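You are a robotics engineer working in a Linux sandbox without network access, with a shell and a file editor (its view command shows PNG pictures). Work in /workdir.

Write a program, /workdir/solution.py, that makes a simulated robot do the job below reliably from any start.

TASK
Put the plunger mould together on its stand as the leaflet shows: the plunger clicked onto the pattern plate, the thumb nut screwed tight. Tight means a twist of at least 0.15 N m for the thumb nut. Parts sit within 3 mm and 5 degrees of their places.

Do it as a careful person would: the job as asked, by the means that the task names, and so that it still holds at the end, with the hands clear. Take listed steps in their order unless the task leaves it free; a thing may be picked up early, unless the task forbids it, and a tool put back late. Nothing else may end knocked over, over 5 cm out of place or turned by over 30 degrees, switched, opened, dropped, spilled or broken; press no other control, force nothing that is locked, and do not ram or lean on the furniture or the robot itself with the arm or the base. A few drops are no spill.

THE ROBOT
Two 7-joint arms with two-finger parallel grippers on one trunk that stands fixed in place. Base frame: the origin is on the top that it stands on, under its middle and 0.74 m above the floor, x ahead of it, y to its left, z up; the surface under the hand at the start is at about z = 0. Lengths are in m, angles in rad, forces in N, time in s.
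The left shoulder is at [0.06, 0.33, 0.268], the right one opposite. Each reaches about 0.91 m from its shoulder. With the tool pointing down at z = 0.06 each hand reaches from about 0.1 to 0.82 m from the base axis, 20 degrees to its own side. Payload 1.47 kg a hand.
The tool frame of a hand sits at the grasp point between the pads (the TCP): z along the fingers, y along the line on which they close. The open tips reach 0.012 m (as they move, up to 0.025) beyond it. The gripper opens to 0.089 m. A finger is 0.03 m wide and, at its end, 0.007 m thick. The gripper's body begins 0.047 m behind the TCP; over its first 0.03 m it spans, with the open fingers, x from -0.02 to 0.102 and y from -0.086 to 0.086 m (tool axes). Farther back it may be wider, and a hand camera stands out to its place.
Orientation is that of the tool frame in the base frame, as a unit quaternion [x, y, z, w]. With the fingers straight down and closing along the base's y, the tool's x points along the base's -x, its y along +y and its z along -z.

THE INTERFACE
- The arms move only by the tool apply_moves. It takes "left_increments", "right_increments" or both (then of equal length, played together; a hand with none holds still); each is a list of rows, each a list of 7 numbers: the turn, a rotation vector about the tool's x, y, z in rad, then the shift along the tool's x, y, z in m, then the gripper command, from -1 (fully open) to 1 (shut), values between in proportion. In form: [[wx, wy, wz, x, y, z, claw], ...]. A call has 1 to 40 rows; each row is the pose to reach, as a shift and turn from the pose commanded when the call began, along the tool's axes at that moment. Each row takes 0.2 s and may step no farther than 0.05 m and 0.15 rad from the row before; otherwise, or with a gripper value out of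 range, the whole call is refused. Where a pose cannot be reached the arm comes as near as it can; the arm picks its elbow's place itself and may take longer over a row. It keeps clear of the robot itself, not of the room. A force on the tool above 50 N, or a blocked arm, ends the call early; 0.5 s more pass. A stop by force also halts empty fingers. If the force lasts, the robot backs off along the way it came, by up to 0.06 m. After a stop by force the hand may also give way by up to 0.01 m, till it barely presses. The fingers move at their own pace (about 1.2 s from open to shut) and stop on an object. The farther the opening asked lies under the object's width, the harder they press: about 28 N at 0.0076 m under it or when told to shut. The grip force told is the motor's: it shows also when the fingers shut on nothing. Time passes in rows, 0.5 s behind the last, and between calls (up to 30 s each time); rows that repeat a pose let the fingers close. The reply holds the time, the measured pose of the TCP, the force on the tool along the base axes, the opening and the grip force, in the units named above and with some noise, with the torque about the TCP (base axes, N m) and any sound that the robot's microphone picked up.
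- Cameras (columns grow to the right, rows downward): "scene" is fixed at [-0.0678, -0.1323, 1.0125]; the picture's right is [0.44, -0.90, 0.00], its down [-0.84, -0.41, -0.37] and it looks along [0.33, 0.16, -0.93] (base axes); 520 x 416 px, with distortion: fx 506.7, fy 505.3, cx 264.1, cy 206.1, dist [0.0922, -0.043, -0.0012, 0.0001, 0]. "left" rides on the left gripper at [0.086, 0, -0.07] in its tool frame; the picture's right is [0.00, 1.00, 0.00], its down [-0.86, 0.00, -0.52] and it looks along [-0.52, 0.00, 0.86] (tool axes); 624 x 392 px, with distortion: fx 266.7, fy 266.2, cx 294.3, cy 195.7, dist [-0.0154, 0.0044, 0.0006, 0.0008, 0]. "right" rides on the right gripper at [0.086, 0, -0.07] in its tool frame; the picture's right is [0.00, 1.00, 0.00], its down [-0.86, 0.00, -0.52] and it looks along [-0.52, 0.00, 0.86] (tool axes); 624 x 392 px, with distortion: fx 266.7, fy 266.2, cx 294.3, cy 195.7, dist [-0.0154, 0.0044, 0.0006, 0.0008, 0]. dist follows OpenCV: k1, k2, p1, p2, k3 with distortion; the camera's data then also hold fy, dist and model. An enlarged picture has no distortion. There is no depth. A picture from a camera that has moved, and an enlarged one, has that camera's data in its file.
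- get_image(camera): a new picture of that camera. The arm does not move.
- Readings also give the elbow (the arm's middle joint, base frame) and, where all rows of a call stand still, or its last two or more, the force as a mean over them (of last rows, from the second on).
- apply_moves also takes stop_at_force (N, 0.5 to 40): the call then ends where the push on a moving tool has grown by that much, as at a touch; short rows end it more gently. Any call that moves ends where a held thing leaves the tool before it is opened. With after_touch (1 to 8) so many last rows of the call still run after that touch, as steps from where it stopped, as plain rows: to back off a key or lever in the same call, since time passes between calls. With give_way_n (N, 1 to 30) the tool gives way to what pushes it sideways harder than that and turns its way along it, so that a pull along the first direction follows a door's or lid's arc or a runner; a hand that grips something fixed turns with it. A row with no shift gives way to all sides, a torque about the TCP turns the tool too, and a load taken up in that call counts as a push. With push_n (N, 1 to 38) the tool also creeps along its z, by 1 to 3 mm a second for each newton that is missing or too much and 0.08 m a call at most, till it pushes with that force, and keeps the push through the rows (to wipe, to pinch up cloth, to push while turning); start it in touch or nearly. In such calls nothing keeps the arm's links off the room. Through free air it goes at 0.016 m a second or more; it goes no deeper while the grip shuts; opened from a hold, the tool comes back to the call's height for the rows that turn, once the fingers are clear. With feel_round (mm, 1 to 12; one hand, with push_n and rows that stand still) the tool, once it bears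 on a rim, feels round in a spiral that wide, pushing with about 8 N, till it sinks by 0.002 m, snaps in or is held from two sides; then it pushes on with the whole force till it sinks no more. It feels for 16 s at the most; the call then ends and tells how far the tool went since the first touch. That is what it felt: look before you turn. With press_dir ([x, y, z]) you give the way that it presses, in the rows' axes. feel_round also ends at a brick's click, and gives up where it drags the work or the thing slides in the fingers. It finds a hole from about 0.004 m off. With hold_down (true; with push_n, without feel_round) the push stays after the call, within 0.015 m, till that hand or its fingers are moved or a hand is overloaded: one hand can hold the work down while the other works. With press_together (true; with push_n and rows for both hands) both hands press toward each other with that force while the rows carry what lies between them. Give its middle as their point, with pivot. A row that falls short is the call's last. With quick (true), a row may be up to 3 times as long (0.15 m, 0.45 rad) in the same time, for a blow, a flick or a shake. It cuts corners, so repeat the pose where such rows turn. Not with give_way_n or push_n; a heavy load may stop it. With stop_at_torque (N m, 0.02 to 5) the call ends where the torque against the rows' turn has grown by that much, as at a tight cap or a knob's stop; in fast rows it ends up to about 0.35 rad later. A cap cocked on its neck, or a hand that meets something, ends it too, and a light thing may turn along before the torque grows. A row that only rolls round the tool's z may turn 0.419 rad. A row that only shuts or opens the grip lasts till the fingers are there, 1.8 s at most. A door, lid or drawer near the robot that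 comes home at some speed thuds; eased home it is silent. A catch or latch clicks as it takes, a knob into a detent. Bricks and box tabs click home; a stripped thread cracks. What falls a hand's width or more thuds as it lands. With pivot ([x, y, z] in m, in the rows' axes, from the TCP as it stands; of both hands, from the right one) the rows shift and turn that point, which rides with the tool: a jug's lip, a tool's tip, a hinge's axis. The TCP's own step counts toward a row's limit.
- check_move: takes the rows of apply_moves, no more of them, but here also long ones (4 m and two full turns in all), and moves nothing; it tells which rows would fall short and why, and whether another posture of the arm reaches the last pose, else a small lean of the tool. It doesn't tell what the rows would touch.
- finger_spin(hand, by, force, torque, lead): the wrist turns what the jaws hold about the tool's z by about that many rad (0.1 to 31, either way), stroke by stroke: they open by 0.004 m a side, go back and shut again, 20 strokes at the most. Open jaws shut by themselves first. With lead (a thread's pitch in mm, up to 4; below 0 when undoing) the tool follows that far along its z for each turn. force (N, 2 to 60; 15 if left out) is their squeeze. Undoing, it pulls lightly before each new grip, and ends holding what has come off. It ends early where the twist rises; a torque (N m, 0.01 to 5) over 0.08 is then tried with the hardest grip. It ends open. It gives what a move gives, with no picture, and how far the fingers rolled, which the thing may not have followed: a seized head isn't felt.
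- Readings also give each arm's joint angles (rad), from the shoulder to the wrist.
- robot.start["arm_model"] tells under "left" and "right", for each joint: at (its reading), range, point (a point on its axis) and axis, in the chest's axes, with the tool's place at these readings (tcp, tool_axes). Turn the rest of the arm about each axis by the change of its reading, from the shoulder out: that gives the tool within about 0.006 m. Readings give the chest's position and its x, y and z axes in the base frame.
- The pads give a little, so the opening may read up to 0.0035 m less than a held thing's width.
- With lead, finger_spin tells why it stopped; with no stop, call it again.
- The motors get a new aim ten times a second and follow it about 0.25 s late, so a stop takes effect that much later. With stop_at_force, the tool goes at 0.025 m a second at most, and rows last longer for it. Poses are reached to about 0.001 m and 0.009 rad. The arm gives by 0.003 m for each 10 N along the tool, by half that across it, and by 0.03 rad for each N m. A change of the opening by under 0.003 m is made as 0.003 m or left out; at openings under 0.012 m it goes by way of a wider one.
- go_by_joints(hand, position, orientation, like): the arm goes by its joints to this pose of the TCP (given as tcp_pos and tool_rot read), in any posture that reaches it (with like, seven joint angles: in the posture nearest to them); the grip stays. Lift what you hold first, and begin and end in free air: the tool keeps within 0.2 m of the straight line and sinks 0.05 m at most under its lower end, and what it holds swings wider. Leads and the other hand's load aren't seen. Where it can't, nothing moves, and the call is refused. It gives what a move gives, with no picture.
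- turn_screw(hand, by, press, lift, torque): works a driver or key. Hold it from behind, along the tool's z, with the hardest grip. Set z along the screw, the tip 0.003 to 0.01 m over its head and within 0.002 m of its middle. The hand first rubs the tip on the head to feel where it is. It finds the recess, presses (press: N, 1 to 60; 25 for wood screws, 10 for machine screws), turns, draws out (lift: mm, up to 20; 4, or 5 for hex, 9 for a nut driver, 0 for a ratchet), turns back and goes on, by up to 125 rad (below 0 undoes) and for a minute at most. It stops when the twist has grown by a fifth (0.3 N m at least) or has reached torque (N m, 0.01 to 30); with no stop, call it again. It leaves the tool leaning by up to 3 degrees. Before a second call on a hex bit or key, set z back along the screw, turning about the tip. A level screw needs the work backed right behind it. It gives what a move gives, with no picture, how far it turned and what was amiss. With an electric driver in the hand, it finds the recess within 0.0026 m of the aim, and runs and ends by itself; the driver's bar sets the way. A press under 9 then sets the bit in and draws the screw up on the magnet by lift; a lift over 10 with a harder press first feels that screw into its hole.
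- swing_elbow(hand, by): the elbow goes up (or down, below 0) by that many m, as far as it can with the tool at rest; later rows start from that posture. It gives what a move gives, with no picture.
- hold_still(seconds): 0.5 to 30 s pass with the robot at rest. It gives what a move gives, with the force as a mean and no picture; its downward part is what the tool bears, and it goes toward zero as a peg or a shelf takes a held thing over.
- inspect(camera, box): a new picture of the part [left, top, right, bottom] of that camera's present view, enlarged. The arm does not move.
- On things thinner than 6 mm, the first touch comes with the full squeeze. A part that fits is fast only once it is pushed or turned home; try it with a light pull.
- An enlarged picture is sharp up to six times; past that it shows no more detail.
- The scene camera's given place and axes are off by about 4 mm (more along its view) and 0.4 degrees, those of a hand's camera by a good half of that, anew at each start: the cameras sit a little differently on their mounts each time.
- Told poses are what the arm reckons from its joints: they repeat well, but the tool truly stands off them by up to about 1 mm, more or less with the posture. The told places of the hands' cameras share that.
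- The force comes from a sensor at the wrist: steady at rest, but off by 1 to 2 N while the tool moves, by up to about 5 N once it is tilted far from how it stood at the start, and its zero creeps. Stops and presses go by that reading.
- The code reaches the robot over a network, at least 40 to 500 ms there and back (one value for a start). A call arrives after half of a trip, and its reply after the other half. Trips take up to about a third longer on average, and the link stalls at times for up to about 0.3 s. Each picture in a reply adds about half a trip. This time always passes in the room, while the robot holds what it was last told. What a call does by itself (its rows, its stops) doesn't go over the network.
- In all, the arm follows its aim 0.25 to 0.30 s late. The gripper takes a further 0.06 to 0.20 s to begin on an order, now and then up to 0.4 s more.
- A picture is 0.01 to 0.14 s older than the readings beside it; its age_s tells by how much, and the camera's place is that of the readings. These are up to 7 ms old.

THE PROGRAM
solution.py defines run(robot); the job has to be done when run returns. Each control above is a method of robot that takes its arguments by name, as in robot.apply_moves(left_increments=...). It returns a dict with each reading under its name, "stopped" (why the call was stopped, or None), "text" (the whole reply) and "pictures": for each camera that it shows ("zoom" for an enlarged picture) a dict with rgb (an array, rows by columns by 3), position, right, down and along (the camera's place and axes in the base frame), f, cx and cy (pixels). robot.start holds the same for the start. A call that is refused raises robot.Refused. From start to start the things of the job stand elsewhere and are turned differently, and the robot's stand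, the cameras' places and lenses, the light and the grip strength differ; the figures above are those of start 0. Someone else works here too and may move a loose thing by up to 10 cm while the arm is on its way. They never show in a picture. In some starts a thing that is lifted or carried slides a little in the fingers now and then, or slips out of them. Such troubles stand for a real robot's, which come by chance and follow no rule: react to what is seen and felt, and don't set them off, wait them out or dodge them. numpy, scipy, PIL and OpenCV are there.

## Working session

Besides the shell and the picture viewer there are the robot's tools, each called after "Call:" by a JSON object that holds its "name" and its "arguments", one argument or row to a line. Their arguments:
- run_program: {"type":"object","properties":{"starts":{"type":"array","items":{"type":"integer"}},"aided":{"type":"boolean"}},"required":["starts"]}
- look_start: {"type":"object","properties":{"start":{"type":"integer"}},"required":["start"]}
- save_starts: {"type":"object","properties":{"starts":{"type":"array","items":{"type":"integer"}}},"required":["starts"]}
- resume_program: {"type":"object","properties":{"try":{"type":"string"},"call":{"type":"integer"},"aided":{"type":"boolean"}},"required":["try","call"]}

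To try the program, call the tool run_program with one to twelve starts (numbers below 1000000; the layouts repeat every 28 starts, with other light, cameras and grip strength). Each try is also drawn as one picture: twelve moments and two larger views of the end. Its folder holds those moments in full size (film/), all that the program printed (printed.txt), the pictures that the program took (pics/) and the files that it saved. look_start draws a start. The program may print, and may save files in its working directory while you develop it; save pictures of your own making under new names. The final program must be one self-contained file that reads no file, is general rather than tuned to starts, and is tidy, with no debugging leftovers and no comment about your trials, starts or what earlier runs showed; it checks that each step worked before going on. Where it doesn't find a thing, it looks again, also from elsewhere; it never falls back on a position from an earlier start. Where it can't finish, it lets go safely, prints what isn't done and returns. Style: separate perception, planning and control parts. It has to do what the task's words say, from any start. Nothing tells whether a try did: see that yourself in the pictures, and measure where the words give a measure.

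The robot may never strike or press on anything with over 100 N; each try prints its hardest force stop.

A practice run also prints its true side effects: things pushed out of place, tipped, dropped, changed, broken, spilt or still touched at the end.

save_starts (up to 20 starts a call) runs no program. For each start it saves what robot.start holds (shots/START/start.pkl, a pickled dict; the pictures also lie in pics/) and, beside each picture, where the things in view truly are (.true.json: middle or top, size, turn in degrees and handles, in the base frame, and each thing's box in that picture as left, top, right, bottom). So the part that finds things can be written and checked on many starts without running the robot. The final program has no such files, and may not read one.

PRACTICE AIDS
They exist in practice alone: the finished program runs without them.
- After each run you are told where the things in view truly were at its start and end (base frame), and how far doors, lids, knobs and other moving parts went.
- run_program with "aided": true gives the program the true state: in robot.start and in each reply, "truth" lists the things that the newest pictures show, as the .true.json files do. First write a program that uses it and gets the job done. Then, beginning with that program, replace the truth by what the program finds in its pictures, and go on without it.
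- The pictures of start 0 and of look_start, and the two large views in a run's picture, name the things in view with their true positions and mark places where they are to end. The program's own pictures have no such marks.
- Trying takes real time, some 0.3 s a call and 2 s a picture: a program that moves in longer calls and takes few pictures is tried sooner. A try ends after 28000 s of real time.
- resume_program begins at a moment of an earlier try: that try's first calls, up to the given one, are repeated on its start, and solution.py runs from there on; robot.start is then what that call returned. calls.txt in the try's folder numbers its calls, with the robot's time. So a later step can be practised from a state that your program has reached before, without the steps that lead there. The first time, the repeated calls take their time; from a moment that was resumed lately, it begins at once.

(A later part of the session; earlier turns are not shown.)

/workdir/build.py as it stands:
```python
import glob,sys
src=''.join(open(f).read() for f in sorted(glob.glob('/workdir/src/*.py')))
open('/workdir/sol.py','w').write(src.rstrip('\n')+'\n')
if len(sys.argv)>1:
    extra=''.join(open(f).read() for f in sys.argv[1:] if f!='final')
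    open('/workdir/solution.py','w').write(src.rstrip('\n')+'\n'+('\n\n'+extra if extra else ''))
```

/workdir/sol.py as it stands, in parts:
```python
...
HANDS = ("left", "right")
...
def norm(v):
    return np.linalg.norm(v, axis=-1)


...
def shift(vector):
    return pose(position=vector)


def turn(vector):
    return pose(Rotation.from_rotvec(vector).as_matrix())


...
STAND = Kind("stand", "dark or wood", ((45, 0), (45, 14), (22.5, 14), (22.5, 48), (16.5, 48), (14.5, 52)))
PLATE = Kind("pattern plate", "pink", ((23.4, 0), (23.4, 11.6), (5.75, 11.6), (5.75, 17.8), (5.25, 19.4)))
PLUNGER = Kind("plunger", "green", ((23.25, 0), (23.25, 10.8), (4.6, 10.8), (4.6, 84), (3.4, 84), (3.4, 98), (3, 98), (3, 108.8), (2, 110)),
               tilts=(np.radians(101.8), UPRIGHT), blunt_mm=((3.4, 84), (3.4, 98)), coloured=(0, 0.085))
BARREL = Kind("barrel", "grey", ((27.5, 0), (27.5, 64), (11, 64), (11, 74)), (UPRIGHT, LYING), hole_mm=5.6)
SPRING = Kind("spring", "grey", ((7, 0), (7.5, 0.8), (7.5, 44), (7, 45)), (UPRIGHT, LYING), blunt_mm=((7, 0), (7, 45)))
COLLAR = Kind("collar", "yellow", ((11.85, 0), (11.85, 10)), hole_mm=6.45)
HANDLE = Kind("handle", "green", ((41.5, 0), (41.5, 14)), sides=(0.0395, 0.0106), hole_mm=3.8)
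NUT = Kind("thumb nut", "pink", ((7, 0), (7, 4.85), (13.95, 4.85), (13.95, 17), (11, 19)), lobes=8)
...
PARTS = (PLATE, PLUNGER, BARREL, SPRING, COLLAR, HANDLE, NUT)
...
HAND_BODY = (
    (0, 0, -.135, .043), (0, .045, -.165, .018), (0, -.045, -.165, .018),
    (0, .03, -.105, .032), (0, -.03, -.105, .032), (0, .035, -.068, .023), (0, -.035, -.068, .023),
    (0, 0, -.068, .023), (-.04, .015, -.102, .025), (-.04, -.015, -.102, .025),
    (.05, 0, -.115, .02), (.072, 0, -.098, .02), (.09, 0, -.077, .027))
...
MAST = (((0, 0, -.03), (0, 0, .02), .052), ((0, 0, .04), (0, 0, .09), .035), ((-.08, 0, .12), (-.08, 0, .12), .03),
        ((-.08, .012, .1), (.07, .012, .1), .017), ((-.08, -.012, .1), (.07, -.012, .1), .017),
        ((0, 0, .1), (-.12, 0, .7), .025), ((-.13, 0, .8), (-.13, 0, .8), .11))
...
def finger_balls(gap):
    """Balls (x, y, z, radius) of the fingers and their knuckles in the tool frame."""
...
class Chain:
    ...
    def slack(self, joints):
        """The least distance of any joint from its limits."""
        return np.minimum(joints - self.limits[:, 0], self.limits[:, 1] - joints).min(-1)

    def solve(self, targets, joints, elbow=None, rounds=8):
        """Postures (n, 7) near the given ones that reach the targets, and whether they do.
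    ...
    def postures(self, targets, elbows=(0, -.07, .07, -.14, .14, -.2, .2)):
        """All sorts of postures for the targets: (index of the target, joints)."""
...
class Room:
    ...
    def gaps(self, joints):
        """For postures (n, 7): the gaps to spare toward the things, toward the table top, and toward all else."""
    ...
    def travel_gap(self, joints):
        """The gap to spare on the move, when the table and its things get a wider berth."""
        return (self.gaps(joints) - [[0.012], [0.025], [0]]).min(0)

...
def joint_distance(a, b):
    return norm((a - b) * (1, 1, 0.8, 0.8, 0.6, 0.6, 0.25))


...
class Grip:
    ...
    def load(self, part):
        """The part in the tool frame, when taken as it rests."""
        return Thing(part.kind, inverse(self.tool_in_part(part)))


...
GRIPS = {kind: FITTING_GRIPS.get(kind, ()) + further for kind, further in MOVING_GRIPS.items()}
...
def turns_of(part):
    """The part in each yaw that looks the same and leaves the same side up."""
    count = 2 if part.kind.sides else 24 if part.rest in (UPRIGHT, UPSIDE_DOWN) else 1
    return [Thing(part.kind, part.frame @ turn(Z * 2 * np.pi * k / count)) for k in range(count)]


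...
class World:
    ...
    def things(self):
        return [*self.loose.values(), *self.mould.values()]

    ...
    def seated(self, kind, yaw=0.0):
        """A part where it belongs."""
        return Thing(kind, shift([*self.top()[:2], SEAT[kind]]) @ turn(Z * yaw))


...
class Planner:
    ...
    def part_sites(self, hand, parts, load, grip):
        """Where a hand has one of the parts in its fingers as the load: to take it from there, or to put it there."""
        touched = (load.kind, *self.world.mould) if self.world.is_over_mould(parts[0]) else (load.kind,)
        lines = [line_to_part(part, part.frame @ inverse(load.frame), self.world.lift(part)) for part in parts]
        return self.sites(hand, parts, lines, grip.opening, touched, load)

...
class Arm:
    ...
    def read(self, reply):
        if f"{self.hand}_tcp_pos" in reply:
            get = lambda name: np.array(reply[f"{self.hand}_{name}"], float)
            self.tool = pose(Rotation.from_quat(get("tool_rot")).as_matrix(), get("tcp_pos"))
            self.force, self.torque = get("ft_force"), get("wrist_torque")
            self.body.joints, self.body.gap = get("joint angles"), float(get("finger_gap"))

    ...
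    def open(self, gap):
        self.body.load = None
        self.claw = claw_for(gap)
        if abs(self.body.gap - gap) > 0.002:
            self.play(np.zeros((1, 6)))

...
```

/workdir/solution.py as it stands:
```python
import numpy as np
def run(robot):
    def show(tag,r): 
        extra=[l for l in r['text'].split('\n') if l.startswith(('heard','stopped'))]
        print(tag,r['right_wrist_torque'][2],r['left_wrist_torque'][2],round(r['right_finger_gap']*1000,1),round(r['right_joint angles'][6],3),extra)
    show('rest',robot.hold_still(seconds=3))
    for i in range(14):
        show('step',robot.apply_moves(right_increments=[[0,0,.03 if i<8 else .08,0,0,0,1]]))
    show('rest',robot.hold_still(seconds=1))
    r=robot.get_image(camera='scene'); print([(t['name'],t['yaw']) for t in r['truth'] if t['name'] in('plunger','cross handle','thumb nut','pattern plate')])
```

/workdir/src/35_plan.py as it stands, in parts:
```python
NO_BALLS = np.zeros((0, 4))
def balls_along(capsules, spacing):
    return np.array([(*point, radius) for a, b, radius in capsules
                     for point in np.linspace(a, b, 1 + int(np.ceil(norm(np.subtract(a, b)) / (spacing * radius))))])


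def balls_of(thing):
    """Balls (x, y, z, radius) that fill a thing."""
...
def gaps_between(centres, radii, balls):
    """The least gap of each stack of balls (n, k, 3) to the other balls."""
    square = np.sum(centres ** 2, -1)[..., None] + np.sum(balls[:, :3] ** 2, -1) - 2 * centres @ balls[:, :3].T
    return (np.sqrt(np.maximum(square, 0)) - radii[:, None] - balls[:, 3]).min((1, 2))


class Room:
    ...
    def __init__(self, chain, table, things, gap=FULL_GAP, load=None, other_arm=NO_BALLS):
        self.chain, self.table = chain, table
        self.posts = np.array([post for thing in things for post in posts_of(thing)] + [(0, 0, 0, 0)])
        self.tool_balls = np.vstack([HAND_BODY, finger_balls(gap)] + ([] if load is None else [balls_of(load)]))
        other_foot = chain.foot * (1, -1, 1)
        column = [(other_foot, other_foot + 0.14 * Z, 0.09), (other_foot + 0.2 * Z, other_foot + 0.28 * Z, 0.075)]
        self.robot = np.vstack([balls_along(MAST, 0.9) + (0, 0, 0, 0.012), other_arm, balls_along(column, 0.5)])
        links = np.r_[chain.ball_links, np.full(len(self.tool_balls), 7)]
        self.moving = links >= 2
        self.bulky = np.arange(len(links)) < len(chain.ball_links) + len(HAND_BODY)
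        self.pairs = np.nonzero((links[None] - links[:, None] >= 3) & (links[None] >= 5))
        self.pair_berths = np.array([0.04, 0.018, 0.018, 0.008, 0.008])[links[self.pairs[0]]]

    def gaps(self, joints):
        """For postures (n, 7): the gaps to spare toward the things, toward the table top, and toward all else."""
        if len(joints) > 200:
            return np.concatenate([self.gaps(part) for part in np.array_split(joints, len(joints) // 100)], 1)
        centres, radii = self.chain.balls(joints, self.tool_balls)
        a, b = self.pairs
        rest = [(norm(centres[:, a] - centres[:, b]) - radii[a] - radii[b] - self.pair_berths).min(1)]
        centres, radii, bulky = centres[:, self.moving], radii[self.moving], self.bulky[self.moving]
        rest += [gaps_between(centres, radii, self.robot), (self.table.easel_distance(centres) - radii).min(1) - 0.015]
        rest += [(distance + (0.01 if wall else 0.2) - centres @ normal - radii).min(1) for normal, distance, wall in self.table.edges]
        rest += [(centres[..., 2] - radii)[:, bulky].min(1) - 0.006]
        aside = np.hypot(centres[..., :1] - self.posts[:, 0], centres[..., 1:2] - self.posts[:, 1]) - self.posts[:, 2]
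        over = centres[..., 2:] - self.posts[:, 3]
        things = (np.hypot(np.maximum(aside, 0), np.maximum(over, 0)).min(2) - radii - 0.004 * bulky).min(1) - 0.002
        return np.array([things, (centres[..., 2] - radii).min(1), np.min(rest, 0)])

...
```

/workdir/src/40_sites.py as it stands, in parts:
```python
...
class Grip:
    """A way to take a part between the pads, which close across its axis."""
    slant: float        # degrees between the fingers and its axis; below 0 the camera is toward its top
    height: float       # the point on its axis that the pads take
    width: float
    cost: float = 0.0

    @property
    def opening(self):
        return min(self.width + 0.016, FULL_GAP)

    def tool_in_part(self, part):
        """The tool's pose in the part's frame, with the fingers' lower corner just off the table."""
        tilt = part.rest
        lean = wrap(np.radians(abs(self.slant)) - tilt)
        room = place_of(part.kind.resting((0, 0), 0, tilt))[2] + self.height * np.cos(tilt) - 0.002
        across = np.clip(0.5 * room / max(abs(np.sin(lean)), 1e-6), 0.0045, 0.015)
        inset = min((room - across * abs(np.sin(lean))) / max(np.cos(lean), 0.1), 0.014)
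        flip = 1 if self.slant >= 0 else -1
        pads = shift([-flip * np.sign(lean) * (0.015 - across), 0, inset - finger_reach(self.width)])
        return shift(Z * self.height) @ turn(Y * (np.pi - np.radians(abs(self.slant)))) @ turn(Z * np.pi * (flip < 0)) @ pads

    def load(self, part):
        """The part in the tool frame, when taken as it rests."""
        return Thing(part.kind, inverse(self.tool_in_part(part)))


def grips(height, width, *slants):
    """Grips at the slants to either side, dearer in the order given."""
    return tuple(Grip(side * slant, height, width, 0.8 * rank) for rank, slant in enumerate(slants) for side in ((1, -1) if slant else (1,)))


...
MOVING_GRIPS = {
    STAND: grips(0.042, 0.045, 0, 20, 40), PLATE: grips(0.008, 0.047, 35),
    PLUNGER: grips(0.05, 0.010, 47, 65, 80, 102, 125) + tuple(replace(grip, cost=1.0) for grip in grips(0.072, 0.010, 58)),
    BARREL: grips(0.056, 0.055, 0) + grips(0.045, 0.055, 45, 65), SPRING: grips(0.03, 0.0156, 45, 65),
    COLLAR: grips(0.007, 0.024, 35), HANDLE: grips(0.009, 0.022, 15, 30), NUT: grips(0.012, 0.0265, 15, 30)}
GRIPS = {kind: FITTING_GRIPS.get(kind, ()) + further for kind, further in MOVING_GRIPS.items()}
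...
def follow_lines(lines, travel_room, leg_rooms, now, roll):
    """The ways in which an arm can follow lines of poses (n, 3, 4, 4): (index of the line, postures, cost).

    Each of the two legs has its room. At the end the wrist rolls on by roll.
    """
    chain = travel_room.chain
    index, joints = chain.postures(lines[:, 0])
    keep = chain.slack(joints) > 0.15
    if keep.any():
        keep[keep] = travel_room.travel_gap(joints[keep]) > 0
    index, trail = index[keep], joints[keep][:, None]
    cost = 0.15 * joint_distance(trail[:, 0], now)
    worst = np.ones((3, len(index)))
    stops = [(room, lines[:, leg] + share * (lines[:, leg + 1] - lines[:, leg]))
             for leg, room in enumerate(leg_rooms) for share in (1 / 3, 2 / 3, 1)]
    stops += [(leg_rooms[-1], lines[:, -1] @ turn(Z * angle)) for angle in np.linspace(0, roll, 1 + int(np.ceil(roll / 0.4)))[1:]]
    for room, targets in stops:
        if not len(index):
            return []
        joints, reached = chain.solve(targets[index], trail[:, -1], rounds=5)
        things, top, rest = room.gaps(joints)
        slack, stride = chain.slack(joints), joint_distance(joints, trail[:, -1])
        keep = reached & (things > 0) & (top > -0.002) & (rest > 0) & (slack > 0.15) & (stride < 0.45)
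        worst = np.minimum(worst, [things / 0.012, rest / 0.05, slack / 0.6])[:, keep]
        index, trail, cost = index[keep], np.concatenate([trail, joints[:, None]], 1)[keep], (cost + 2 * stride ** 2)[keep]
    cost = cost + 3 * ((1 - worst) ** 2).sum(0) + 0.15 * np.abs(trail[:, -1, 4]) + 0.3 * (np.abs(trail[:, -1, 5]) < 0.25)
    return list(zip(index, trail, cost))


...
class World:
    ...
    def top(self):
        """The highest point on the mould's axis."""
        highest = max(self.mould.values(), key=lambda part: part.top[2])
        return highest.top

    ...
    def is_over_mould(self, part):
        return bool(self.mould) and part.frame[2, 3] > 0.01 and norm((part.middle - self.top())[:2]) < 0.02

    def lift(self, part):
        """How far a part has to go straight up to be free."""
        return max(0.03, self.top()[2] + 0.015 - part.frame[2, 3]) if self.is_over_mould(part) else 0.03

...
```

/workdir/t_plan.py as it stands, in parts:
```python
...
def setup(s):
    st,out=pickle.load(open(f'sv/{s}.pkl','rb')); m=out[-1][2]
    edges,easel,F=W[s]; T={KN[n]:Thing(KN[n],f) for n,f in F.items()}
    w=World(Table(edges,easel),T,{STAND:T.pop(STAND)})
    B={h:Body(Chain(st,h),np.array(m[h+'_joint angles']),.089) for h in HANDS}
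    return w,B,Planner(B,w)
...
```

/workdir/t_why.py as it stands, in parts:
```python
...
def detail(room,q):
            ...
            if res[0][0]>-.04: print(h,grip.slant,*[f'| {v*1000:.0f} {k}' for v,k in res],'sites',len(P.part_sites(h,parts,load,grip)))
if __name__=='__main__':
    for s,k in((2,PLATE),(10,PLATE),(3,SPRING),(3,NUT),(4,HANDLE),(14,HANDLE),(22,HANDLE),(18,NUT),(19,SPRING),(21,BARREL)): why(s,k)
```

```bash
cd /workdir; export OMP_NUM_THREADS=1 OPENBLAS_NUM_THREADS=1; python - <<'E'
import re
p='src/35_plan.py'; s=open(p).read()
s=s.replace("column = [(other_foot, other_foot + 0.14 * Z, 0.09), (other_foot + 0.2 * Z, other_foot + 0.28 * Z, 0.075)]","column = [(other_foot, other_foot + 0.14 * Z, 0.08), (other_foot + 0.2 * Z, other_foot + 0.28 * Z, 0.07)]")
s=s.replace("np.array([0.04, 0.018, 0.018, 0.008, 0.008])","np.array([0.03, 0.016, 0.016, 0.008, 0.008])")
s=s.replace("balls_along(MAST, 0.9) + (0, 0, 0, 0.012)","balls_along(MAST, 0.9) + (0, 0, 0, 0.008)")
open(p,'w').write(s)
p='src/40_sites.py'; s=open(p).read()
s=s.replace('''    cost: float = 0.0

    @property
    def opening''','''    cost: float = 0.0
    by_ends: bool = False       # of a bar

    @property
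    def opening''')
s=s.replace("return shift(Z * self.height) @ turn(Y * (np.pi - np.radians(abs(self.slant)))) @ turn(Z * np.pi * (flip < 0)) @ pads",
"""return (shift(Z * self.height) @ turn(Z * np.pi / 2 * self.by_ends) @ turn(Y * (np.pi - np.radians(abs(self.slant))))
                @ turn(Z * np.pi * (flip < 0)) @ pads)""")
s=s.replace('''def grips(height, width, *slants):
    """Grips at the slants to either side, dearer in the order given."""
    return tuple(Grip(side * slant, height, width, 0.8 * rank) for rank, slant in enumerate(slants) for side in ((1, -1) if slant else (1,)))''',
'''def grips(height, width, *slants, cost=0.0, by_ends=False):
    """Grips at the slants to either side, dearer in the order given."""
    return tuple(Grip(side * slant, height, width, cost + 0.8 * rank, by_ends)
                 for rank, slant in enumerate(slants) for side in ((1, -1) if slant else (1,)))''')
s=s.replace('''    STAND: grips(0.042, 0.045, 0, 20, 40), PLATE: grips(0.008, 0.047, 35),
    PLUNGER: grips(0.05, 0.010, 47, 65, 80, 102, 125) + tuple(replace(grip, cost=1.0) for grip in grips(0.072, 0.010, 58)),
    BARREL: grips(0.056, 0.055, 0) + grips(0.045, 0.055, 45, 65), SPRING: grips(0.03, 0.0156, 45, 65),
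    COLLAR: grips(0.007, 0.024, 35), HANDLE: grips(0.009, 0.022, 15, 30), NUT: grips(0.012, 0.0265, 15, 30)}''',
'''    STAND: grips(0.038, 0.045, 0, 20, 40), PLATE: grips(0.008, 0.047, 32, 42),
    PLUNGER: grips(0.05, 0.010, 47, 65, 80, 102, 125) + grips(0.072, 0.010, 58, cost=1.0),
    BARREL: grips(0.056, 0.055, 0) + grips(0.045, 0.055, 45, 65), SPRING: grips(0.03, 0.0156, 45, 65),
    COLLAR: grips(0.007, 0.024, 32, 42), NUT: grips(0.012, 0.0265, 15, 30, 42),
    HANDLE: grips(0.009, 0.022, 15, 30, 42) + grips(0.008, 0.079, 15, 30, 42, cost=1.0, by_ends=True)}''')
s=s.replace("keep = chain.slack(joints) > 0.15\n    if keep.any()","keep = chain.slack(joints) > 0.1\n    if keep.any()")
s=s.replace("(slack > 0.15) & (stride < 0.45)","(slack > 0.08) & (stride < 0.45)")
open(p,'w').write(s)
E
python build.py; python t_why.py
```

```text
## 2 pattern plate [0.16  0.303 0.01 ] 0.0
left 22 | -10 slack | 2 slack sites 0
left 32 | -5 things | 18 slack sites 0
left -32 | -19 self0-7.17 | 14 self0-7.12 sites 0
left 42 | -14 self0-7.23 | 30 slack sites 0
left -42 | -11 self0-7.12 | 28 things sites 0
right 0 | -32 robot12@[0.06 0.33 0.11] | -28 robot12@[0.06 0.33 0.14] sites 0
right 12 | -14 robot9@[0.06 0.33 0.14] | 4 robot9@[0.06 0.33 0.2 ] sites 0
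right -12 | -24 robot32@[0.06 0.33 0.07] | -8 robot32@[0.06 0.33 0.14] sites 0
right 22 | -2 robot8@[0.06 0.33 0.14] | 25 robot46@[0.06 0.33 0.07] sites 0
right -22 | -18 robot27@[0.06 0.33 0.04] | -1 robot12@[0.06 0.33 0.2 ] sites 0
right 32 | -5 things | 32 things sites 0
right -32 | -19 robot27@[0.06 0.33 0.04] | 20 robot12@[0.06 0.33 0.2 ] sites 0
right 42 | -13 robot13@[0.06 0.33 0.04] | 25 things sites 0
right -42 | -13 robot27@[0.06 0.33 0.04] | 28 things sites 0
## 10 pattern plate [0.151 0.271 0.01 ] 0.0
left 22 | -8 slack | 3 slack sites 0
left -22 | -27 self0-7.12 | -5 slack sites 0
left 32 | 6 slack | 20 slack sites 18
left -32 | -14 self0-7.27 | 19 self0-7.12 sites 0
left 42 | 1 top | 37 slack sites 0
left -42 | -6 self0-7.12 | 37 slack sites 0
right 0 | -24 robot12@[0.06 0.33 0.11] | -21 robot12@[0.06 0.33 0.14] sites 0
right 12 | -10 robot9@[0.06 0.33 0.14] | 8 robot9@[0.06 0.33 0.2 ] sites 0
right -12 | -17 robot32@[0.06 0.33 0.07] | -6 robot12@[0.06 0.33 0.14] sites 0
right 22 | 6 robot9@[0.06 0.33 0.14] | 30 robot46@[0.06 0.33 0.07] sites 18
right -22 | -15 robot12@[0.06 0.33 0.14] | 5 robot12@[0.06 0.33 0.2 ] sites 0
right 32 | 9 top | 44 robot46@[0.06 0.33 0.07] sites 18
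right -32 | -13 robot27@[0.06 0.33 0.04] | 25 robot12@[0.06 0.33 0.2 ] sites 0
right 42 | 1 top | 48 top sites 0
right -42 | -7 robot12@[0.06 0.33 0.14] | 47 things sites 0
## 3 spring [0.266 0.164 0.008] 89.99999999999999
left 30 | 6 things | 29 things sites 0
left -30 | -37 top | 13 top sites 0
left 45 | 6 things | 29 things sites 0
left -45 | -4 top | 30 things sites 0
left 65 | 2 things | 35 things sites 0
left -65 | 2 things | 33 things sites 0
right 45 | -2 slack | -1000 noik sites 0
right -45 | -4 top | -1000 noik sites 0
right 65 | 2 things | 35 things sites 0
right -65 | 2 things | 33 things sites 0
## 3 thumb nut [0.158 0.328 0.01 ] 0.0
left 30 | 0 slack | 13 slack sites 6
left -30 | -18 self0-7.12 | 3 self0-7.12 sites 0
left 42 | 2 top | 33 slack sites 0
left -42 | -14 self0-7.17 | 35 slack sites 0
right 0 | -33 robot12@[0.06 0.33 0.11] | -30 robot12@[0.06 0.33 0.14] sites 0
right 15 | -14 robot9@[0.06 0.33 0.14] | 8 robot9@[0.06 0.33 0.2 ] sites 0
right -15 | -22 robot12@[0.06 0.33 0.14] | -11 robot12@[0.06 0.33 0.2 ] sites 0
right 30 | 4 robot23@[0.06 0.33 0.04] | 29 robot13@[0.06 0.33 0.07] sites 1
right -30 | -22 robot12@[0.06 0.33 0.14] | 8 robot12@[0.06 0.33 0.2 ] sites 0
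right 42 | -3 robot13@[0.06 0.33 0.04] | 36 robot13@[0.06 0.33 0.07] sites 0
right -42 | -15 robot12@[0.06 0.33 0.14] | 42 robot12@[0.06 0.33 0.2 ] sites 0
## 4 handle [ 0.181 -0.32   0.007] 0.0
left 0 | -19 robot4@[ 0.06 -0.33  0.14] | -16 robot22@[ 0.06 -0.33  0.14] sites 0
left 15 | -10 robot32@[ 0.06 -0.33  0.07] | -2 robot32@[ 0.06 -0.33  0.14] sites 0
left -15 | -10 robot22@[ 0.06 -0.33  0.07] | 4 robot22@[ 0.06 -0.33  0.14] sites 0
left 30 | -3 robot32@[ 0.06 -0.33  0.07] | 16 things sites 0
left -30 | -3 robot22@[ 0.06 -0.33  0.07] | 12 things sites 0
left 42 | -2 things | 0 things sites 0
left -42 | 4 robot22@[ 0.06 -0.33  0.07] | -7 things sites 0
left 15 | 2 robot8@[ 0.06 -0.33  0.14] | 14 slack sites 5
left 30 | -15 things | -79 robot-1@[ 0.06 -0.33  0.23] sites 0
left -30 | -24 robot12@[ 0.06 -0.33  0.14] | -84 robot8@[ 0.06 -0.33  0.14] sites 0
right 30 | -7 slack | 7 slack sites 0
right -30 | -13 slack | 3 slack sites 0
right 42 | -2 things | 2 self0-7.22 sites 0
right -42 | 2 slack | 2 slack sites 0
right 30 | -15 things | 20 slack sites 0
right -30 | -22 self0-7.12 | 21 slack sites 0
right 42 | -25 things | 9 things sites 0
right -42 | 2 self0-7.12 | 41 slack sites 9
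## 14 handle [ 0.196 -0.359  0.007] 0.0
left 0 | -2 robot3@[ 0.06 -0.33  0.14] | -2 slack sites 0
left 15 | -3 robot32@[ 0.06 -0.33  0.07] | -3 robot32@[ 0.06 -0.33  0.14] sites 0
left -15 | -3 robot22@[ 0.06 -0.33  0.07] | -1 robot22@[ 0.06 -0.33  0.14] sites 0
left 30 | -3 robot32@[ 0.06 -0.33  0.07] | 10 robot32@[ 0.06 -0.33  0.14] sites 0
left -30 | -3 robot22@[ 0.06 -0.33  0.07] | 14 robot22@[ 0.06 -0.33  0.14] sites 0
left 42 | -1 robot32@[ 0.06 -0.33  0.07] | -13 things sites 0
left -42 | -1 robot22@[ 0.06 -0.33  0.07] | 9 things sites 0
left 15 | -32 slack | -84 robot12@[ 0.06 -0.33  0.14] sites 0
left -15 | -33 robot12@[ 0.06 -0.33  0.11] | -50 robot-2@[ 0.06 -0.33  0.28] sites 0
right 30 | -12 slack | 7 slack sites 0
right -30 | -12 slack | 2 slack sites 0
right 42 | -1 self0-7.32 | 24 slack sites 0
right -42 | 0 slack | 19 slack sites 4
right 15 | -8 slack | 0 slack sites 0
right -15 | -34 self0-7.12 | -7 self0-7.12 sites 0
right 30 | 1 things | 26 slack sites 6
right -30 | -7 self0-7.12 | 28 slack sites 0
right 42 | -4 top | 23 things sites 0
right -42 | 9 top | 37 things sites 8
## 22 handle [ 0.17  -0.355  0.007] 0.0
left 0 | -24 robot3@[ 0.06 -0.33  0.14] | -17 robot32@[ 0.06 -0.33  0.14] sites 0
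left 15 | -39 robot4@[ 0.06 -0.33  0.14] | -39 robot32@[ 0.06 -0.33  0.14] sites 0
left -15 | -39 robot3@[ 0.06 -0.33  0.14] | -42 robot22@[ 0.06 -0.33  0.14] sites 0
left 15 | -10 robot9@[ 0.06 -0.33  0.14] | 14 robot9@[ 0.06 -0.33  0.2 ] sites 0
left 30 | -9 things | 21 slack sites 0
left -30 | -27 robot12@[ 0.06 -0.33  0.14] | 19 robot12@[ 0.06 -0.33  0.14] sites 0
left 42 | -17 things | 8 things sites 0
left -42 | -7 robot12@[ 0.06 -0.33  0.14] | 13 slack sites 0
right 30 | -9 slack | 11 slack sites 0
right -30 | -9 slack | 8 slack sites 0
right 42 | 0 self0-7.13 | 30 slack sites 0
right -42 | 0 self0-7.27 | 28 slack sites 0
right 30 | -9 things | 15 slack sites 0
right -30 | -25 self0-7.12 | 13 self0-7.12 sites 0
right 42 | -17 things | 8 things sites 0
right -42 | -6 self0-7.12 | 30 self2-7.12 sites 0
## 18 thumb nut [ 0.163 -0.332  0.01 ] 0.0
left 0 | -31 robot12@[ 0.06 -0.33  0.11] | -27 robot32@[ 0.06 -0.33  0.14] sites 0
left 15 | -8 robot9@[ 0.06 -0.33  0.14] | 14 robot9@[ 0.06 -0.33  0.2 ] sites 0
left -15 | -17 robot22@[ 0.06 -0.33  0.07] | -5 robot12@[ 0.06 -0.33  0.14] sites 0
left 30 | 7 slack | 34 robot23@[ 0.06 -0.33  0.07] sites 4
left -30 | -15 robot12@[ 0.06 -0.33  0.14] | 13 robot12@[ 0.06 -0.33  0.2 ] sites 0
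left 42 | 2 robot23@[ 0.06 -0.33  0.04] | 38 things sites 0
left -42 | -9 robot12@[ 0.06 -0.33  0.14] | 42 things sites 0
right 30 | 2 slack | 15 slack sites 18
right -30 | -13 self0-7.12 | 8 self0-7.12 sites 0
right 42 | 3 top | 35 slack sites 0
right -42 | -9 self0-7.12 | 36 slack sites 0
## 19 spring [0.072 0.225 0.023] 0.0
left 30 | 3 slack | 19 slack sites 24
left -30 | -10 self0-7.12 | 21 self0-7.12 sites 0
left 45 | 4 top | 35 things sites 0
left -45 | -3 self0-7.12 | 37 slack sites 0
right 0 | -27 robot4@[0.06 0.33 0.14] | -14 robot4@[0.06 0.33 0.23] sites 0
right 15 | -8 robot8@[0.06 0.33 0.14] | 17 robot8@[0.06 0.33 0.23] sites 0
right -15 | -18 robot32@[0.06 0.33 0.11] | 2 robot12@[0.06 0.33 0.2 ] sites 0
right 30 | 7 robot13@[0.06 0.33 0.04] | 38 robot23@[0.06 0.33 0.11] sites 14
right -30 | -7 robot22@[0.06 0.33 0.11] | 20 robot12@[0.06 0.33 0.2 ] sites 0
right 45 | 4 top | 35 things sites 0
right -45 | -2 robot12@[0.06 0.33 0.14] | 51 top sites 0
## 21 barrel [0.042 0.227 0.037] 0.0
left 30 | 3 slack | 24 slack sites 0
left -30 | -16 self0-7.12 | 24 slack sites 0
left 45 | 7 robot-3@[-0.02  0.    0.21] | 39 slack sites 0
left -45 | -5 self0-7.27 | 36 slack sites 0
right 30 | 13 robot13@[0.06 0.33 0.07] | 33 robot23@[0.06 0.33 0.14] sites 0
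right -30 | -15 robot27@[0.06 0.33 0.07] | 26 robot12@[0.06 0.33 0.23] sites 0
right 0 | -28 robot32@[0.06 0.33 0.11] | -15 robot32@[0.06 0.33 0.2 ] sites 0
right 45 | 7 robot-3@[-0.02  0.    0.21] | 41 robot23@[0.06 0.33 0.11] sites 0
right -45 | -1 robot12@[0.06 0.33 0.14] | 48 robot17@[0.06 0.33 0.11] sites 0
```

```bash
cd /workdir; export OMP_NUM_THREADS=1 OPENBLAS_NUM_THREADS=1; cat > t_why2.py <<'E'
from t_why import *
from collections import Counter
def trace(lines,travel_room,leg_rooms,now,roll):
    chain=travel_room.chain
    index,joints=chain.postures(lines[:,0]); best=(-1,-9,'noik')
    stops=[(room,lines[:,leg]+share*(lines[:,leg+1]-lines[:,leg])) for leg,room in enumerate(leg_rooms) for share in (1/3,2/3,1)]
    stops+=[(leg_rooms[-1],lines[:,-1]@turn(Z*a)) for a in np.linspace(0,roll,1+int(np.ceil(roll/.4)))[1:]]
    for i,q in zip(index,joints):
        if chain.slack(q)<.1: best=max(best,(0,chain.slack(q)/10-.01,'slack')); continue
        g=travel_room.travel_gap(q[None])[0]
        if g<0: best=max(best,(0,g,'travel '+str(detail(travel_room,q)))); continue
        for n,(room,T) in enumerate(stops):
            q2,ok=chain.solve(T[i][None],q[None],rounds=5); st=joint_distance(q2[0],q); q=q2[0]
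            a,b,c=room.gaps(q2)[:,0]
            if not ok[0]: best=max(best,(n+1,-1,'reach')); break
            if st>.45: best=max(best,(n+1,-.5,f'stride{st:.2f}')); break
            m=min(a,b+.002,c,(chain.slack(q)-.08)/10)
            if m<0: best=max(best,(n+1,m,str(detail(room,q)))); break
        else: best=(99,0,'ok')
    OUT.append(best); return []
OUT=[]
def why2(s,kind,seat=False):
    w,B,P=setup(s); part=w.loose[kind]
    for k in PARTS[:PARTS.index(kind)]: w.loose.pop(k); w.mould[k]=w.seated(k)
    print('##',s,kind.name,part.middle,np.degrees(part.tilt),[(t.kind.name,round(norm((t.middle-part.middle)[:2]),3)) for t in w.things() if 0<norm((t.middle-part.middle)[:2])<.13])
    sol.follow_lines=trace
    for h in HANDS:
        for grip in GRIPS[kind]:
            if abs(np.radians(abs(grip.slant))-part.rest)>1.1: continue
            P.part_sites(h,turns_of(part),grip.load(part),grip); b=OUT[-1]
            if b[0]>0 or b[1]>-.01: print(h,grip.slant,grip.by_ends*'E',b[0],round(b[1]*1000),b[2])
if __name__=='__main__':
    for s,k in((2,PLATE),(10,PLATE),(3,SPRING),(22,HANDLE),(21,BARREL)): why2(s,k)
E
python t_why2.py
```

```text
## 2 pattern plate [0.16  0.303 0.01 ] 0.0 [('barrel', np.float64(0.1))]
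left -12  0 -6 slack
left 22  3 -2 (np.float64(-0.009169393024614355), 'slack')
left -22  0 0 slack
left 32  6 -5 (np.float64(-0.004792779874795922), 'things')
left -32  1 -1 (np.float64(-0.0012214170739388193), 'self0-7.12')
left 42  5 -8 (np.float64(-0.008389355864706653), 'things')
left -42  3 -11 (np.float64(-0.010793345554572734), 'self0-7.12')
right 0  0 -1 slack
right 12  2 -5 (np.float64(-0.004813620373668989), 'robot9@[0.06 0.33 0.14]')
right -12  0 0 slack
right 22  6 -2 (np.float64(-0.0020801518319142637), 'things')
right -22  0 -1 slack
right 32  6 -5 (np.float64(-0.0047927983587843035), 'things')
right -32  2 -12 (np.float64(-0.011794324702078751), 'robot12@[0.06 0.33 0.14]')
right 42  5 -8 (np.float64(-0.008389399506092689), 'things')
right -42  3 -6 (np.float64(-0.006435182631482211), 'robot12@[0.06 0.33 0.14]')
## 10 pattern plate [0.151 0.271 0.01 ] 0.0 []
left 12  0 -7 slack
left -12  0 -5 slack
left 22  3 0 (np.float64(-0.007391254812145362), 'slack')
left -22  0 0 slack
left 32  99 0 ok
left -32  2 -5 (np.float64(-0.004844576129632284), 'self0-7.12')
left 42  6 -7 (np.float64(0.0011495931798228814), 'top')
left -42  3 -5 (np.float64(-0.00537684715390219), 'self0-7.12')
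right 0  0 0 slack
right 12  2 -1 (np.float64(-0.0008515839626634797), 'robot9@[0.06 0.33 0.14]')
right -12  0 -1 slack
right 22  99 0 ok
right -22  1 -1 (np.float64(-0.0011397801762117743), 'robot17@[0.06 0.33 0.07]')
right 32  99 0 ok
right -32  2 -2 (np.float64(-0.0015480376597791223), 'robot12@[0.06 0.33 0.14]')
right 42  6 -7 (np.float64(-0.00325612312364963), 'things')
right -42  3 -1 (np.float64(-0.0008264611742473948), 'robot12@[0.06 0.33 0.14]')
## 3 spring [0.266 0.164 0.008] 89.99999999999999 [('peg block', np.float64(0.053)), ('handle', np.float64(0.083))]
left 30  3 -2 (np.float64(-0.0015157248439175378), 'things')
left -30  0 -3 slack
left 45  3 -2 (np.float64(-0.0015157272799591094), 'things')
left -45  3 -2 (np.float64(-0.0015157319121042942), 'things')
left 65  3 -2 (np.float64(-0.001515730158313083), 'things')
left -65  3 -2 (np.float64(-0.001515728803503898), 'things')
right 65  3 -2 (np.float64(-0.0015157245723500974), 'things')
right -65  3 -2 (np.float64(-0.0015157300684445468), 'things')
## 22 handle [ 0.17  -0.355  0.007] 0.0 []
left 0  0 -2 slack
left 15  0 -7 slack
left 15 E 2 -1 (np.float64(-0.0007007036823127727), 'robot9@[ 0.06 -0.33  0.14]')
left -15 E 0 -5 slack
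left 30 E 4 -1 (np.float64(-0.0007484292327202546), 'robot23@[ 0.06 -0.33  0.04]')
left -30 E 2 -10 (np.float64(-0.010081429810135087), 'robot12@[ 0.06 -0.33  0.14]')
left 42 E 0 -4 travel (np.float64(0.0077059510745699795), 'things')
left -42 E 3 -3 (np.float64(-0.002568706344220864), 'robot12@[ 0.06 -0.33  0.14]')
right 15  0 -7 slack
right -15  0 -8 slack
right 30  4 -5 (np.float64(-0.006258383562710232), 'slack')
right -30  2 -1 (np.float64(-0.005496396705148107), 'slack')
right 42  5 0 (np.float64(-7.567975946962818e-05), 'self0-7.13')
right -42  5 0 (np.float64(-7.568349353256204e-05), 'self0-7.27')
right 15 E 0 -4 slack
right -15 E 0 -1 slack
right 30 E 4 0 (np.float64(-0.005271519382349696), 'slack')
right -30 E 1 -1 (np.float64(-0.0010865675225249956), 'self0-7.12')
right 42 E 0 -4 travel (np.float64(0.007705952954095889), 'things')
right -42 E 3 -7 (np.float64(-0.00670087930821248), 'self0-7.12')
## 21 barrel [0.042 0.227 0.037] 0.0 []
left 30  3 -2 (np.float64(-0.0022640159643598674), 'self0-7.34')
left -30  3 -15 (np.float64(-0.014513999361647177), 'self0-7.27')
left 0  0 -8 slack
left 45  3 -7 (np.float64(-0.006757910504809013), 'self0-7.13')
left -45  3 -2 (np.float64(-0.002263990518944912), 'self0-7.34')
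right 30  3 -2 (np.float64(-0.002260017329097516), 'robot34@[0.06 0.33 0.07]')
right -30  2 -2 (np.float64(-0.0017348963632833059), 'robot12@[0.06 0.33 0.23]')
right 0  0 -1 slack
right 45  3 -10 (np.float64(-0.009533260807369187), 'robot23@[0.06 0.33 0.07]')
right -45  3 -2 (np.float64(-0.0022600175178617565), 'robot34@[0.06 0.33 0.07]')
```

```bash
cd /workdir; export OMP_NUM_THREADS=1 OPENBLAS_NUM_THREADS=1; python - <<'E'
import re
p='src/35_plan.py'; s=open(p).read()
s=s.replace('''        self.tool_balls = np.vstack([HAND_BODY, finger_balls(gap)] + ([] if load is None else [balls_of(load)]))
''','''        load_balls = NO_BALLS if load is None else balls_of(load)
        self.tool_balls = np.vstack([HAND_BODY, finger_balls(gap), load_balls])
''')
s=s.replace('''        self.pairs = np.nonzero''','''        # The robot keeps its own parts farther from itself than a load has to stay.
        self.leeway = 0.012 * (np.arange(len(links)) >= len(links) - len(load_balls))
        self.pairs = np.nonzero''')
s=s.replace('''[links[self.pairs[0]]]
''','''[links[self.pairs[0]]] - self.leeway[self.pairs[1]]
''')
s=s.replace("rest += [gaps_between(centres, radii, self.robot), (self","rest += [gaps_between(centres, radii - self.leeway[self.moving], self.robot)]\n        rest += [(self")
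open(p,'w').write(s)
p='src/40_sites.py'; s=open(p).read()
s=s.replace('''    by_ends: bool = False       # of a bar
''','''    by_ends: bool = False       # a bar is taken by its ends
    along: float = 0.0          # or so far from its middle
''')
s=s.replace("return (shift(Z * self.height) @ turn(Z * np.pi / 2 * self.by_ends) @ turn(Y * (np.pi - np.radians(abs(self.slant))))\n                @ turn(Z * np.pi * (flip < 0)) @ pads)",
"return (shift([-self.along, 0, self.height]) @ turn(Z * np.pi / 2 * self.by_ends)\n                @ turn(Y * (np.pi - np.radians(abs(self.slant)))) @ turn(Z * np.pi * (flip < 0)) @ pads)")
s=s.replace("cost=0.0, by_ends=False):","cost=0.0, **of_bar):").replace("cost + 0.8 * rank, by_ends)","cost + 0.8 * rank, **of_bar)")
s=s.replace("HANDLE: grips(0.009, 0.022, 15, 30, 42) + grips(0.008, 0.079, 15, 30, 42, cost=1.0, by_ends=True)}",
"HANDLE: (grips(0.009, 0.022, 15, 30) + grips(0.009, 0.022, 0, 20, 40, cost=0.5, along=0.028)\n             + grips(0.008, 0.079, 10, 22, 36, cost=1.0, by_ends=True))}")
s=s.replace("return max(0.03, self.top()[2] + 0.015 - part.frame[2, 3]) if self.is_over_mould(part) else 0.03","return max(0.04, self.top()[2] + 0.015 - part.frame[2, 3]) if self.is_over_mould(part) else 0.04")
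open(p,'w').write(s)
E
python build.py; (python t_plan.py 2 3 4 7 9 10 > v/p1.txt &  python t_plan.py 14 18 19 21 22 25 > v/p2.txt; wait); cat v/p1.txt v/p2.txt
```

```text
2:* platR30(0.3,0.2;w2/4) >R32(5.0,1.7;w2/4) >R0(0.4,0.1;2/2) plunR47(1.2,2.4;3/3) >R0(0.4,0.2;2/2) barrR30(0.2,0.3;2/3) spriL0(0.2,0.6;w2/2) collL0(0.2,0.3;2/2) handL0(0.2,0.4;2/3) nutL0(0.2,0.3;3/2) holdL75d(0.7,0.3;w2,2) 37s
3: platL0(0.2,3.8;2/2) plunL47(1.5,2.5;4/w4) >L0(0.2,2.1;w2/2) barrR30(0.3,0.6;w2/w2) spriL30(2.8,0.4;w2/w3) >R0(0.3,1.1;w2/2) collL0(1.5,0.9;2/w2) handR0(0.2,0.6;w2/w3) nutR30(4.6,1.2;w3/2) >R0(0.5,0.3;2/3) holdL75d(0.7,0.3;w2,2) 30s
4: platL22(1.4,0.1;2/2) plunL47(1.3,2.3;3/4) >L0(0.3,0.2;2/w2) barrL30(0.1,0.2;3/2) spriL0(0.7,0.2;w3/2) collL0(0.3,0.1;4/4) handL-20(2.2,0.4;w3/3) >L0(0.3,0.4;2/2) nutR0(0.4,0.7;2/w2) holdL75d(0.4,0.7;2,2) 19s
7: platR0(0.3,0.1;2/2) plunL80(0.8,0.3;w2/2) >L47(1.0,2.4;2/3) >L0(0.3,0.4;2/3) barrL30(0.2,0.3;2/2) spriR0(0.2,0.2;w2/2) collL22(0.6,0.1;w2/2) handR0(1.0,0.3;w2/w2) nutR15(0.7,0.5;3/4) >R0(0.3,0.3;2/3) holdL75d(0.7,0.4;3,NOPATH) 28s
9: platR22(0.5,0.7;2/w2) plunL47(1.6,2.6;w2/w3) >R0(0.8,2.8;w3/NOWAYNOPATH) barrR30(0.1,0.6;NOWAY2/w3) spriR15(0.3,0.9;2/w2) collR22(1.9,0.6;w3/w3) !!no hand can bring the handle to the mould !!no hand can bring the thumb nut to the mould !!the two hands cannot reach the handle and the nut together 17s
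10: platR22(2.4,0.1;w2/3) plunL58(1.4,2.7;w2/w4) >R0(0.2,0.2;w2/w2) barrR30(0.2,0.3;3/w2) spriR0(0.4,0.1;2/2) collL12(0.3,0.4;w3/2) handR0(0.8,0.2;2/w2) nutR0(0.1,0.1;3/3) holdR75d(0.4,1.0;w2,2) 18s
14: platL0(0.1,0.2;2/w2) plunR47(1.2,2.5;2/w2) >L0(0.2,0.2;w2/w2) barrL30(0.1,0.3;3/w2) spriL15(0.2,0.1;w2/w2) collL0(0.1,0.1;2/w3) handL-20(3.0,0.4;w3/2) >L0(0.3,0.4;2/w2) nutR15(1.6,0.2;w2/w2) >L0(0.4,0.3;w2/3) holdL75d(0.5,1.1;w2,2) 30s
18: platR12(1.1,0.2;w3/w2) plunR80(1.3,0.5;3/4) >R58(0.4,2.6;2/3) >R0(0.3,0.2;2/2) barrL30(1.0,0.3;w3/w2) spriL0(0.1,0.4;2/2) collL0(0.6,0.2;w2/2) handR0(1.1,0.2;2/w2) nutL30(3.2,1.4;w2/2) >L0(0.2,0.4;w2/2) holdL75d(0.7,0.4;w2,2) 24s
19: platR12(1.2,0.2;w2/w2) plunL47(1.3,2.5;w2/w3) >R0(1.1,0.3;w2/w2) barrR30(0.1,0.3;3/2) spriR30(2.9,0.1;w4/4) collR0(0.1,0.1;2/w3) handR0(0.4,0.3;3/w2) nutR0(0.5,0.3;3/w2) holdL75d(0.6,2.3;w2,2) 20s
21: platL22(1.1,1.5;2/2) plunL-102(2.3,0.4;3/2) >L47(1.4,2.4;2/2) >L0(0.3,3.1;2/2) barrR30(2.5,0.9;w2/w4) spriR-15(0.2,0.9;3/w2) collL22(1.6,0.7;w3/2) handL0(0.2,2.9;2/2) nutL0(2.6,2.3;3/3) holdR75d(0.9,2.3;2,2) 16s
22: platL0(0.1,0.9;2/w2) plunL58(0.5,2.5;3/4) >L0(0.5,0.2;2/w2) barrL30(0.2,0.3;2/w2) spriR15(0.3,1.7;w2/w2) collL0(0.3,0.4;w2/w2) handR-40(2.9,0.3;w3/2) >L0(0.4,1.0;w2/w4) nutL0(0.3,0.8;3/w2) holdL75d(0.4,2.1;w2,2) 25s
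25: platR12(3.1,0.3;2/2) plunR47(1.4,2.4;3/4) >R0(0.4,0.2;3/w2) barrL30(1.1,0.5;w3/2) spriR-15(3.2,0.2;3/w4) collR0(0.4,0.1;2/2) handL0(0.4,2.7;w2/2) nutR0(0.6,0.2;2/w3) holdR75d(0.8,3.3;w2,2) 22s
```

```bash
cd /workdir; tail -45 solution.py | cut -c1-220; tail -60 runs/021_start8/printed.txt | cut -c1-200; tail -50 runs/018_start6/log.txt | sed 's/head pan[^]]*]//' | cut -c1-170
```

```text
import numpy as np
def run(robot):
    def show(tag,r): 
        extra=[l for l in r['text'].split('\n') if l.startswith(('heard','stopped'))]
        print(tag,r['right_wrist_torque'][2],r['left_wrist_torque'][2],round(r['right_finger_gap']*1000,1),round(r['right_joint angles'][6],3),extra)
    show('rest',robot.hold_still(seconds=3))
    for i in range(14):
        show('step',robot.apply_moves(right_increments=[[0,0,.03 if i<8 else .08,0,0,0,1]]))
    show('rest',robot.hold_still(seconds=1))
    r=robot.get_image(camera='scene'); print([(t['name'],t['yaw']) for t in r['truth'] if t['name'] in('plunger','cross handle','thumb nut','pattern plate')])
rest 0.13 -0.28 26.5 2.342 []
step 0.35 -0.46 26.5 2.367 []
step 0.42 -0.5 26.5 2.393 []
step 0.42 -0.49 26.9 2.417 []
step 0.35 -0.44 26.9 2.45 []
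step 0.32 -0.44 26.9 2.477 []
step 0.31 -0.41 26.9 2.505 []
step 0.29 -0.39 27.3 2.538 []
step 0.26 -0.4 27.3 2.564 []
step 0.22 -0.37 27.3 2.641 []
step 0.15 -0.31 26.9 2.717 []
step 0.09 -0.25 26.5 2.8 []
step 0.3 -0.44 26.5 2.868 []
step 0.4 -0.53 26.9 2.937 []
step 0.32 -0.42 26.9 3.018 []
rest 0.16 -0.29 26.9 3.021 []
[('pattern plate', 40.0), ('cross handle', 85.0), ('plunger', -15.0), ('thumb nut', 143.0)]
[210 324] mould stand share 0.99 moved [-0.3  0.4 -0. ] err [0.4 0.5 0. ]
[210 324] mould collar share 0.85 moved [-0.  -0.1 -0. ] err [ 0.  -0.9  0. ]
[211 324] mould plunger share 0.77 moved [-1.   0.9  0. ] err [-1.  1. -0.]
[212 329] r apply 3  p [393.7 277.5 216.1] F [-0.1 -0.3 -0.1] T [ 4. -2.  1.] g 27.4 
[213 330] r apply 1  p [394.8 280.1 201.1] F [0.  0.1 0.2] T [-2.  0.  0.] g 27.4 
[214 333] r apply 10 {'stop_at_force': 3.0} p [393.7 278.7 191.2] F [-0.3 -0.3  1. ] T [10.  9. -1.] g 27.4  stopped in row 8 (right hand): the force on the tool changed 
[215 334] r apply 5 {'push_n': 6} p [394.  278.6 191.2] F [-0.6 -0.8  5.8] T [-2. 17.  1.] g 27.4 
[216 338] r apply 12 {'push_n': 6} p [394.1 280.  191.3] F [-0.8 -1.   6.5] T [11. 14.  4.] g 27.4 
[217 338] r apply 1  p [394.4 279.8 191.3] F [-0.7 -0.1  4.2] T [14. 14.  2.] g 27.4 
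[218 339] r apply 1  p [394.3 280.2 191.3] F [-0.4 -0.6  2.8] T [12. 12.  2.] g 27.4 
[219 340] r apply 1  p [394.6 279.9 191.3] F [-0.8  0.2  2.3] T [20. 12.  1.] g 27.4 
[220 342] r apply 1  p [393.7 279.  190. ] F [-0.1 -0.2  0.2] T [ 1. -4.  1.] g 42.9 
[221 343] r apply 2  p [393.9 277.7 216.9] F [ 0.1 -0.2 -0.1] T [3. 1. 1.] g 42.9 right hand out of reach, approached as far as the arm can: row 2 (row 2: the arm is stre
[221 343] TROUBLE the right arm falls short of a pose
[222 344] l apply 1  p [289.6 522.4 319.6] F [-0.1  0.  -0.2] T [ 0. -1.  0.] g 88.8 
[223 347] l go_by 0  p [301.9 479.  356. ] F [0.  0.1 0.1] T [0. 1. 0.] g 88.8 dq 0.00 
[224 350] l go_by 0  p [323.6 428.9 369.8] F [0.2 0.  0.2] T [3. 4. 0.] g 88.8 dq 0.00 
[225 350] TROUBLE the robot refused a call: it found no way there; nothing moved
[225 350] REFUSED go_by_joints the robot refused a call: it found no way there; nothing moved
[226 352] l go_by 0  p [323.5 428.3 410. ] F [0.1 0.1 0.2] T [1. 2. 0.] g 88.8 dq 0.00 
[227 354] l go_by 0  p [321.2 423.6 434.4] F [0.3 0.  0.2] T [2. 4. 0.] g 88.8 dq 0.02 
[228 357] l go_by 0  p [326.3 427.5 447.9] F [ 0.1 -0.1 -0.3] T [2. 2. 0.] g 88.8 dq 0.01 
[229 359] l go_by 0  p [341.6 432.6 450.3] F [ 0.1 -0.1  0.1] T [3. 2. 0.] g 88.8 dq 0.01 
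[230 361] r apply 1  p [393.7 277.4 216.7] F [ 0.3 -0.2  0. ] T [2. 3. 0.] g 88.8 
[231 363] r go_by 0  p [427.8 143.1 387.8] F [0.4 0.1 0.5] T [-1.  7.  0.] g 88.8 dq 0.07 
[232 365] r go_by 0  p [407.4 -51.2 476.5] F [ 0.2 -0.4 -0.3] T [ 5.  4. -1.] g 88.8 dq 0.10 
[233 368] r go_by 0  p [ 341.7 -228.5  449.7] F [ 0.2 -0.4 -0.1] T [4. 3. 1.] g 88.8 dq 0.00 
[234 368] l go_by 0  p [342.3 431.6 450.3] F [ 0.1 -0.2  0.1] T [3. 1. 0.] g 88.8 dq 0.00 
[236 371] l go_by 0  p [341.5 431.4 450.1] F [ 0.3 -0.2  0.3] T [3. 5. 0.] g 88.8 dq 0.02 
[238 374] l go_by 0  p [341.6 431.6 450.1] F [0.3 0.1 0.2] T [ 1.  5. -1.] g 88.8 dq 0.06 
[240 377] l go_by 0  p [341.7 431.7 450. ] F [ 0.  -0.1  0.2] T [ 3.  2. -1.] g 88.8 dq 0.07 
[242 379] r go_by 0  p [ 342.  -228.2  450. ] F [ 0.2 -0.3  0.1] T [4. 2. 1.] g 88.8 dq 0.00 
[244 382] r go_by 0  p [ 342.2 -228.3  449.9] F [-0.1 -0.2  0. ] T [ 2. -1.  0.] g 88.8 dq 0.03 
[246 385] r go_by 0  p [ 341.8 -228.1  449.9] F [-0.1 -0.1  0.1] T [ 1. -1.  1.] g 88.8 dq 0.07 
[248 387] r go_by 0  p [ 341.6 -228.   449.9] F [ 0.  -0.3 -0.1] T [3. 1. 1.] g 88.8 dq 0.00 
[249 389] r go_by 0  p [ 341.7 -227.3  449.7] F [ 0.4 -0.3  0.2] T [3. 6. 1.] g 88.8 dq 0.10 
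[250 389] TROUBLE the thumb nut is not in sight
[250 389] Traceback (most recent call last):
  File "solution.py", line 1978, in run
    try: _run(robot)
         ~~~~^^^^^^^
  File "solution.py", line 1914, in run
    job.persist(job.fit, kind)
    ~~~~~~~~~~~^^^^^^^^^^^^^^^
  File "solution.py", line 1903, in persist
    return step(*arguments)
  File "solution.py", line 1794, in fit
    raise Trouble(f"the {kind.name if self.world.mould else STAND.name} is not in sight")
<run_path>.Trouble: the thumb nut is not in sight
```

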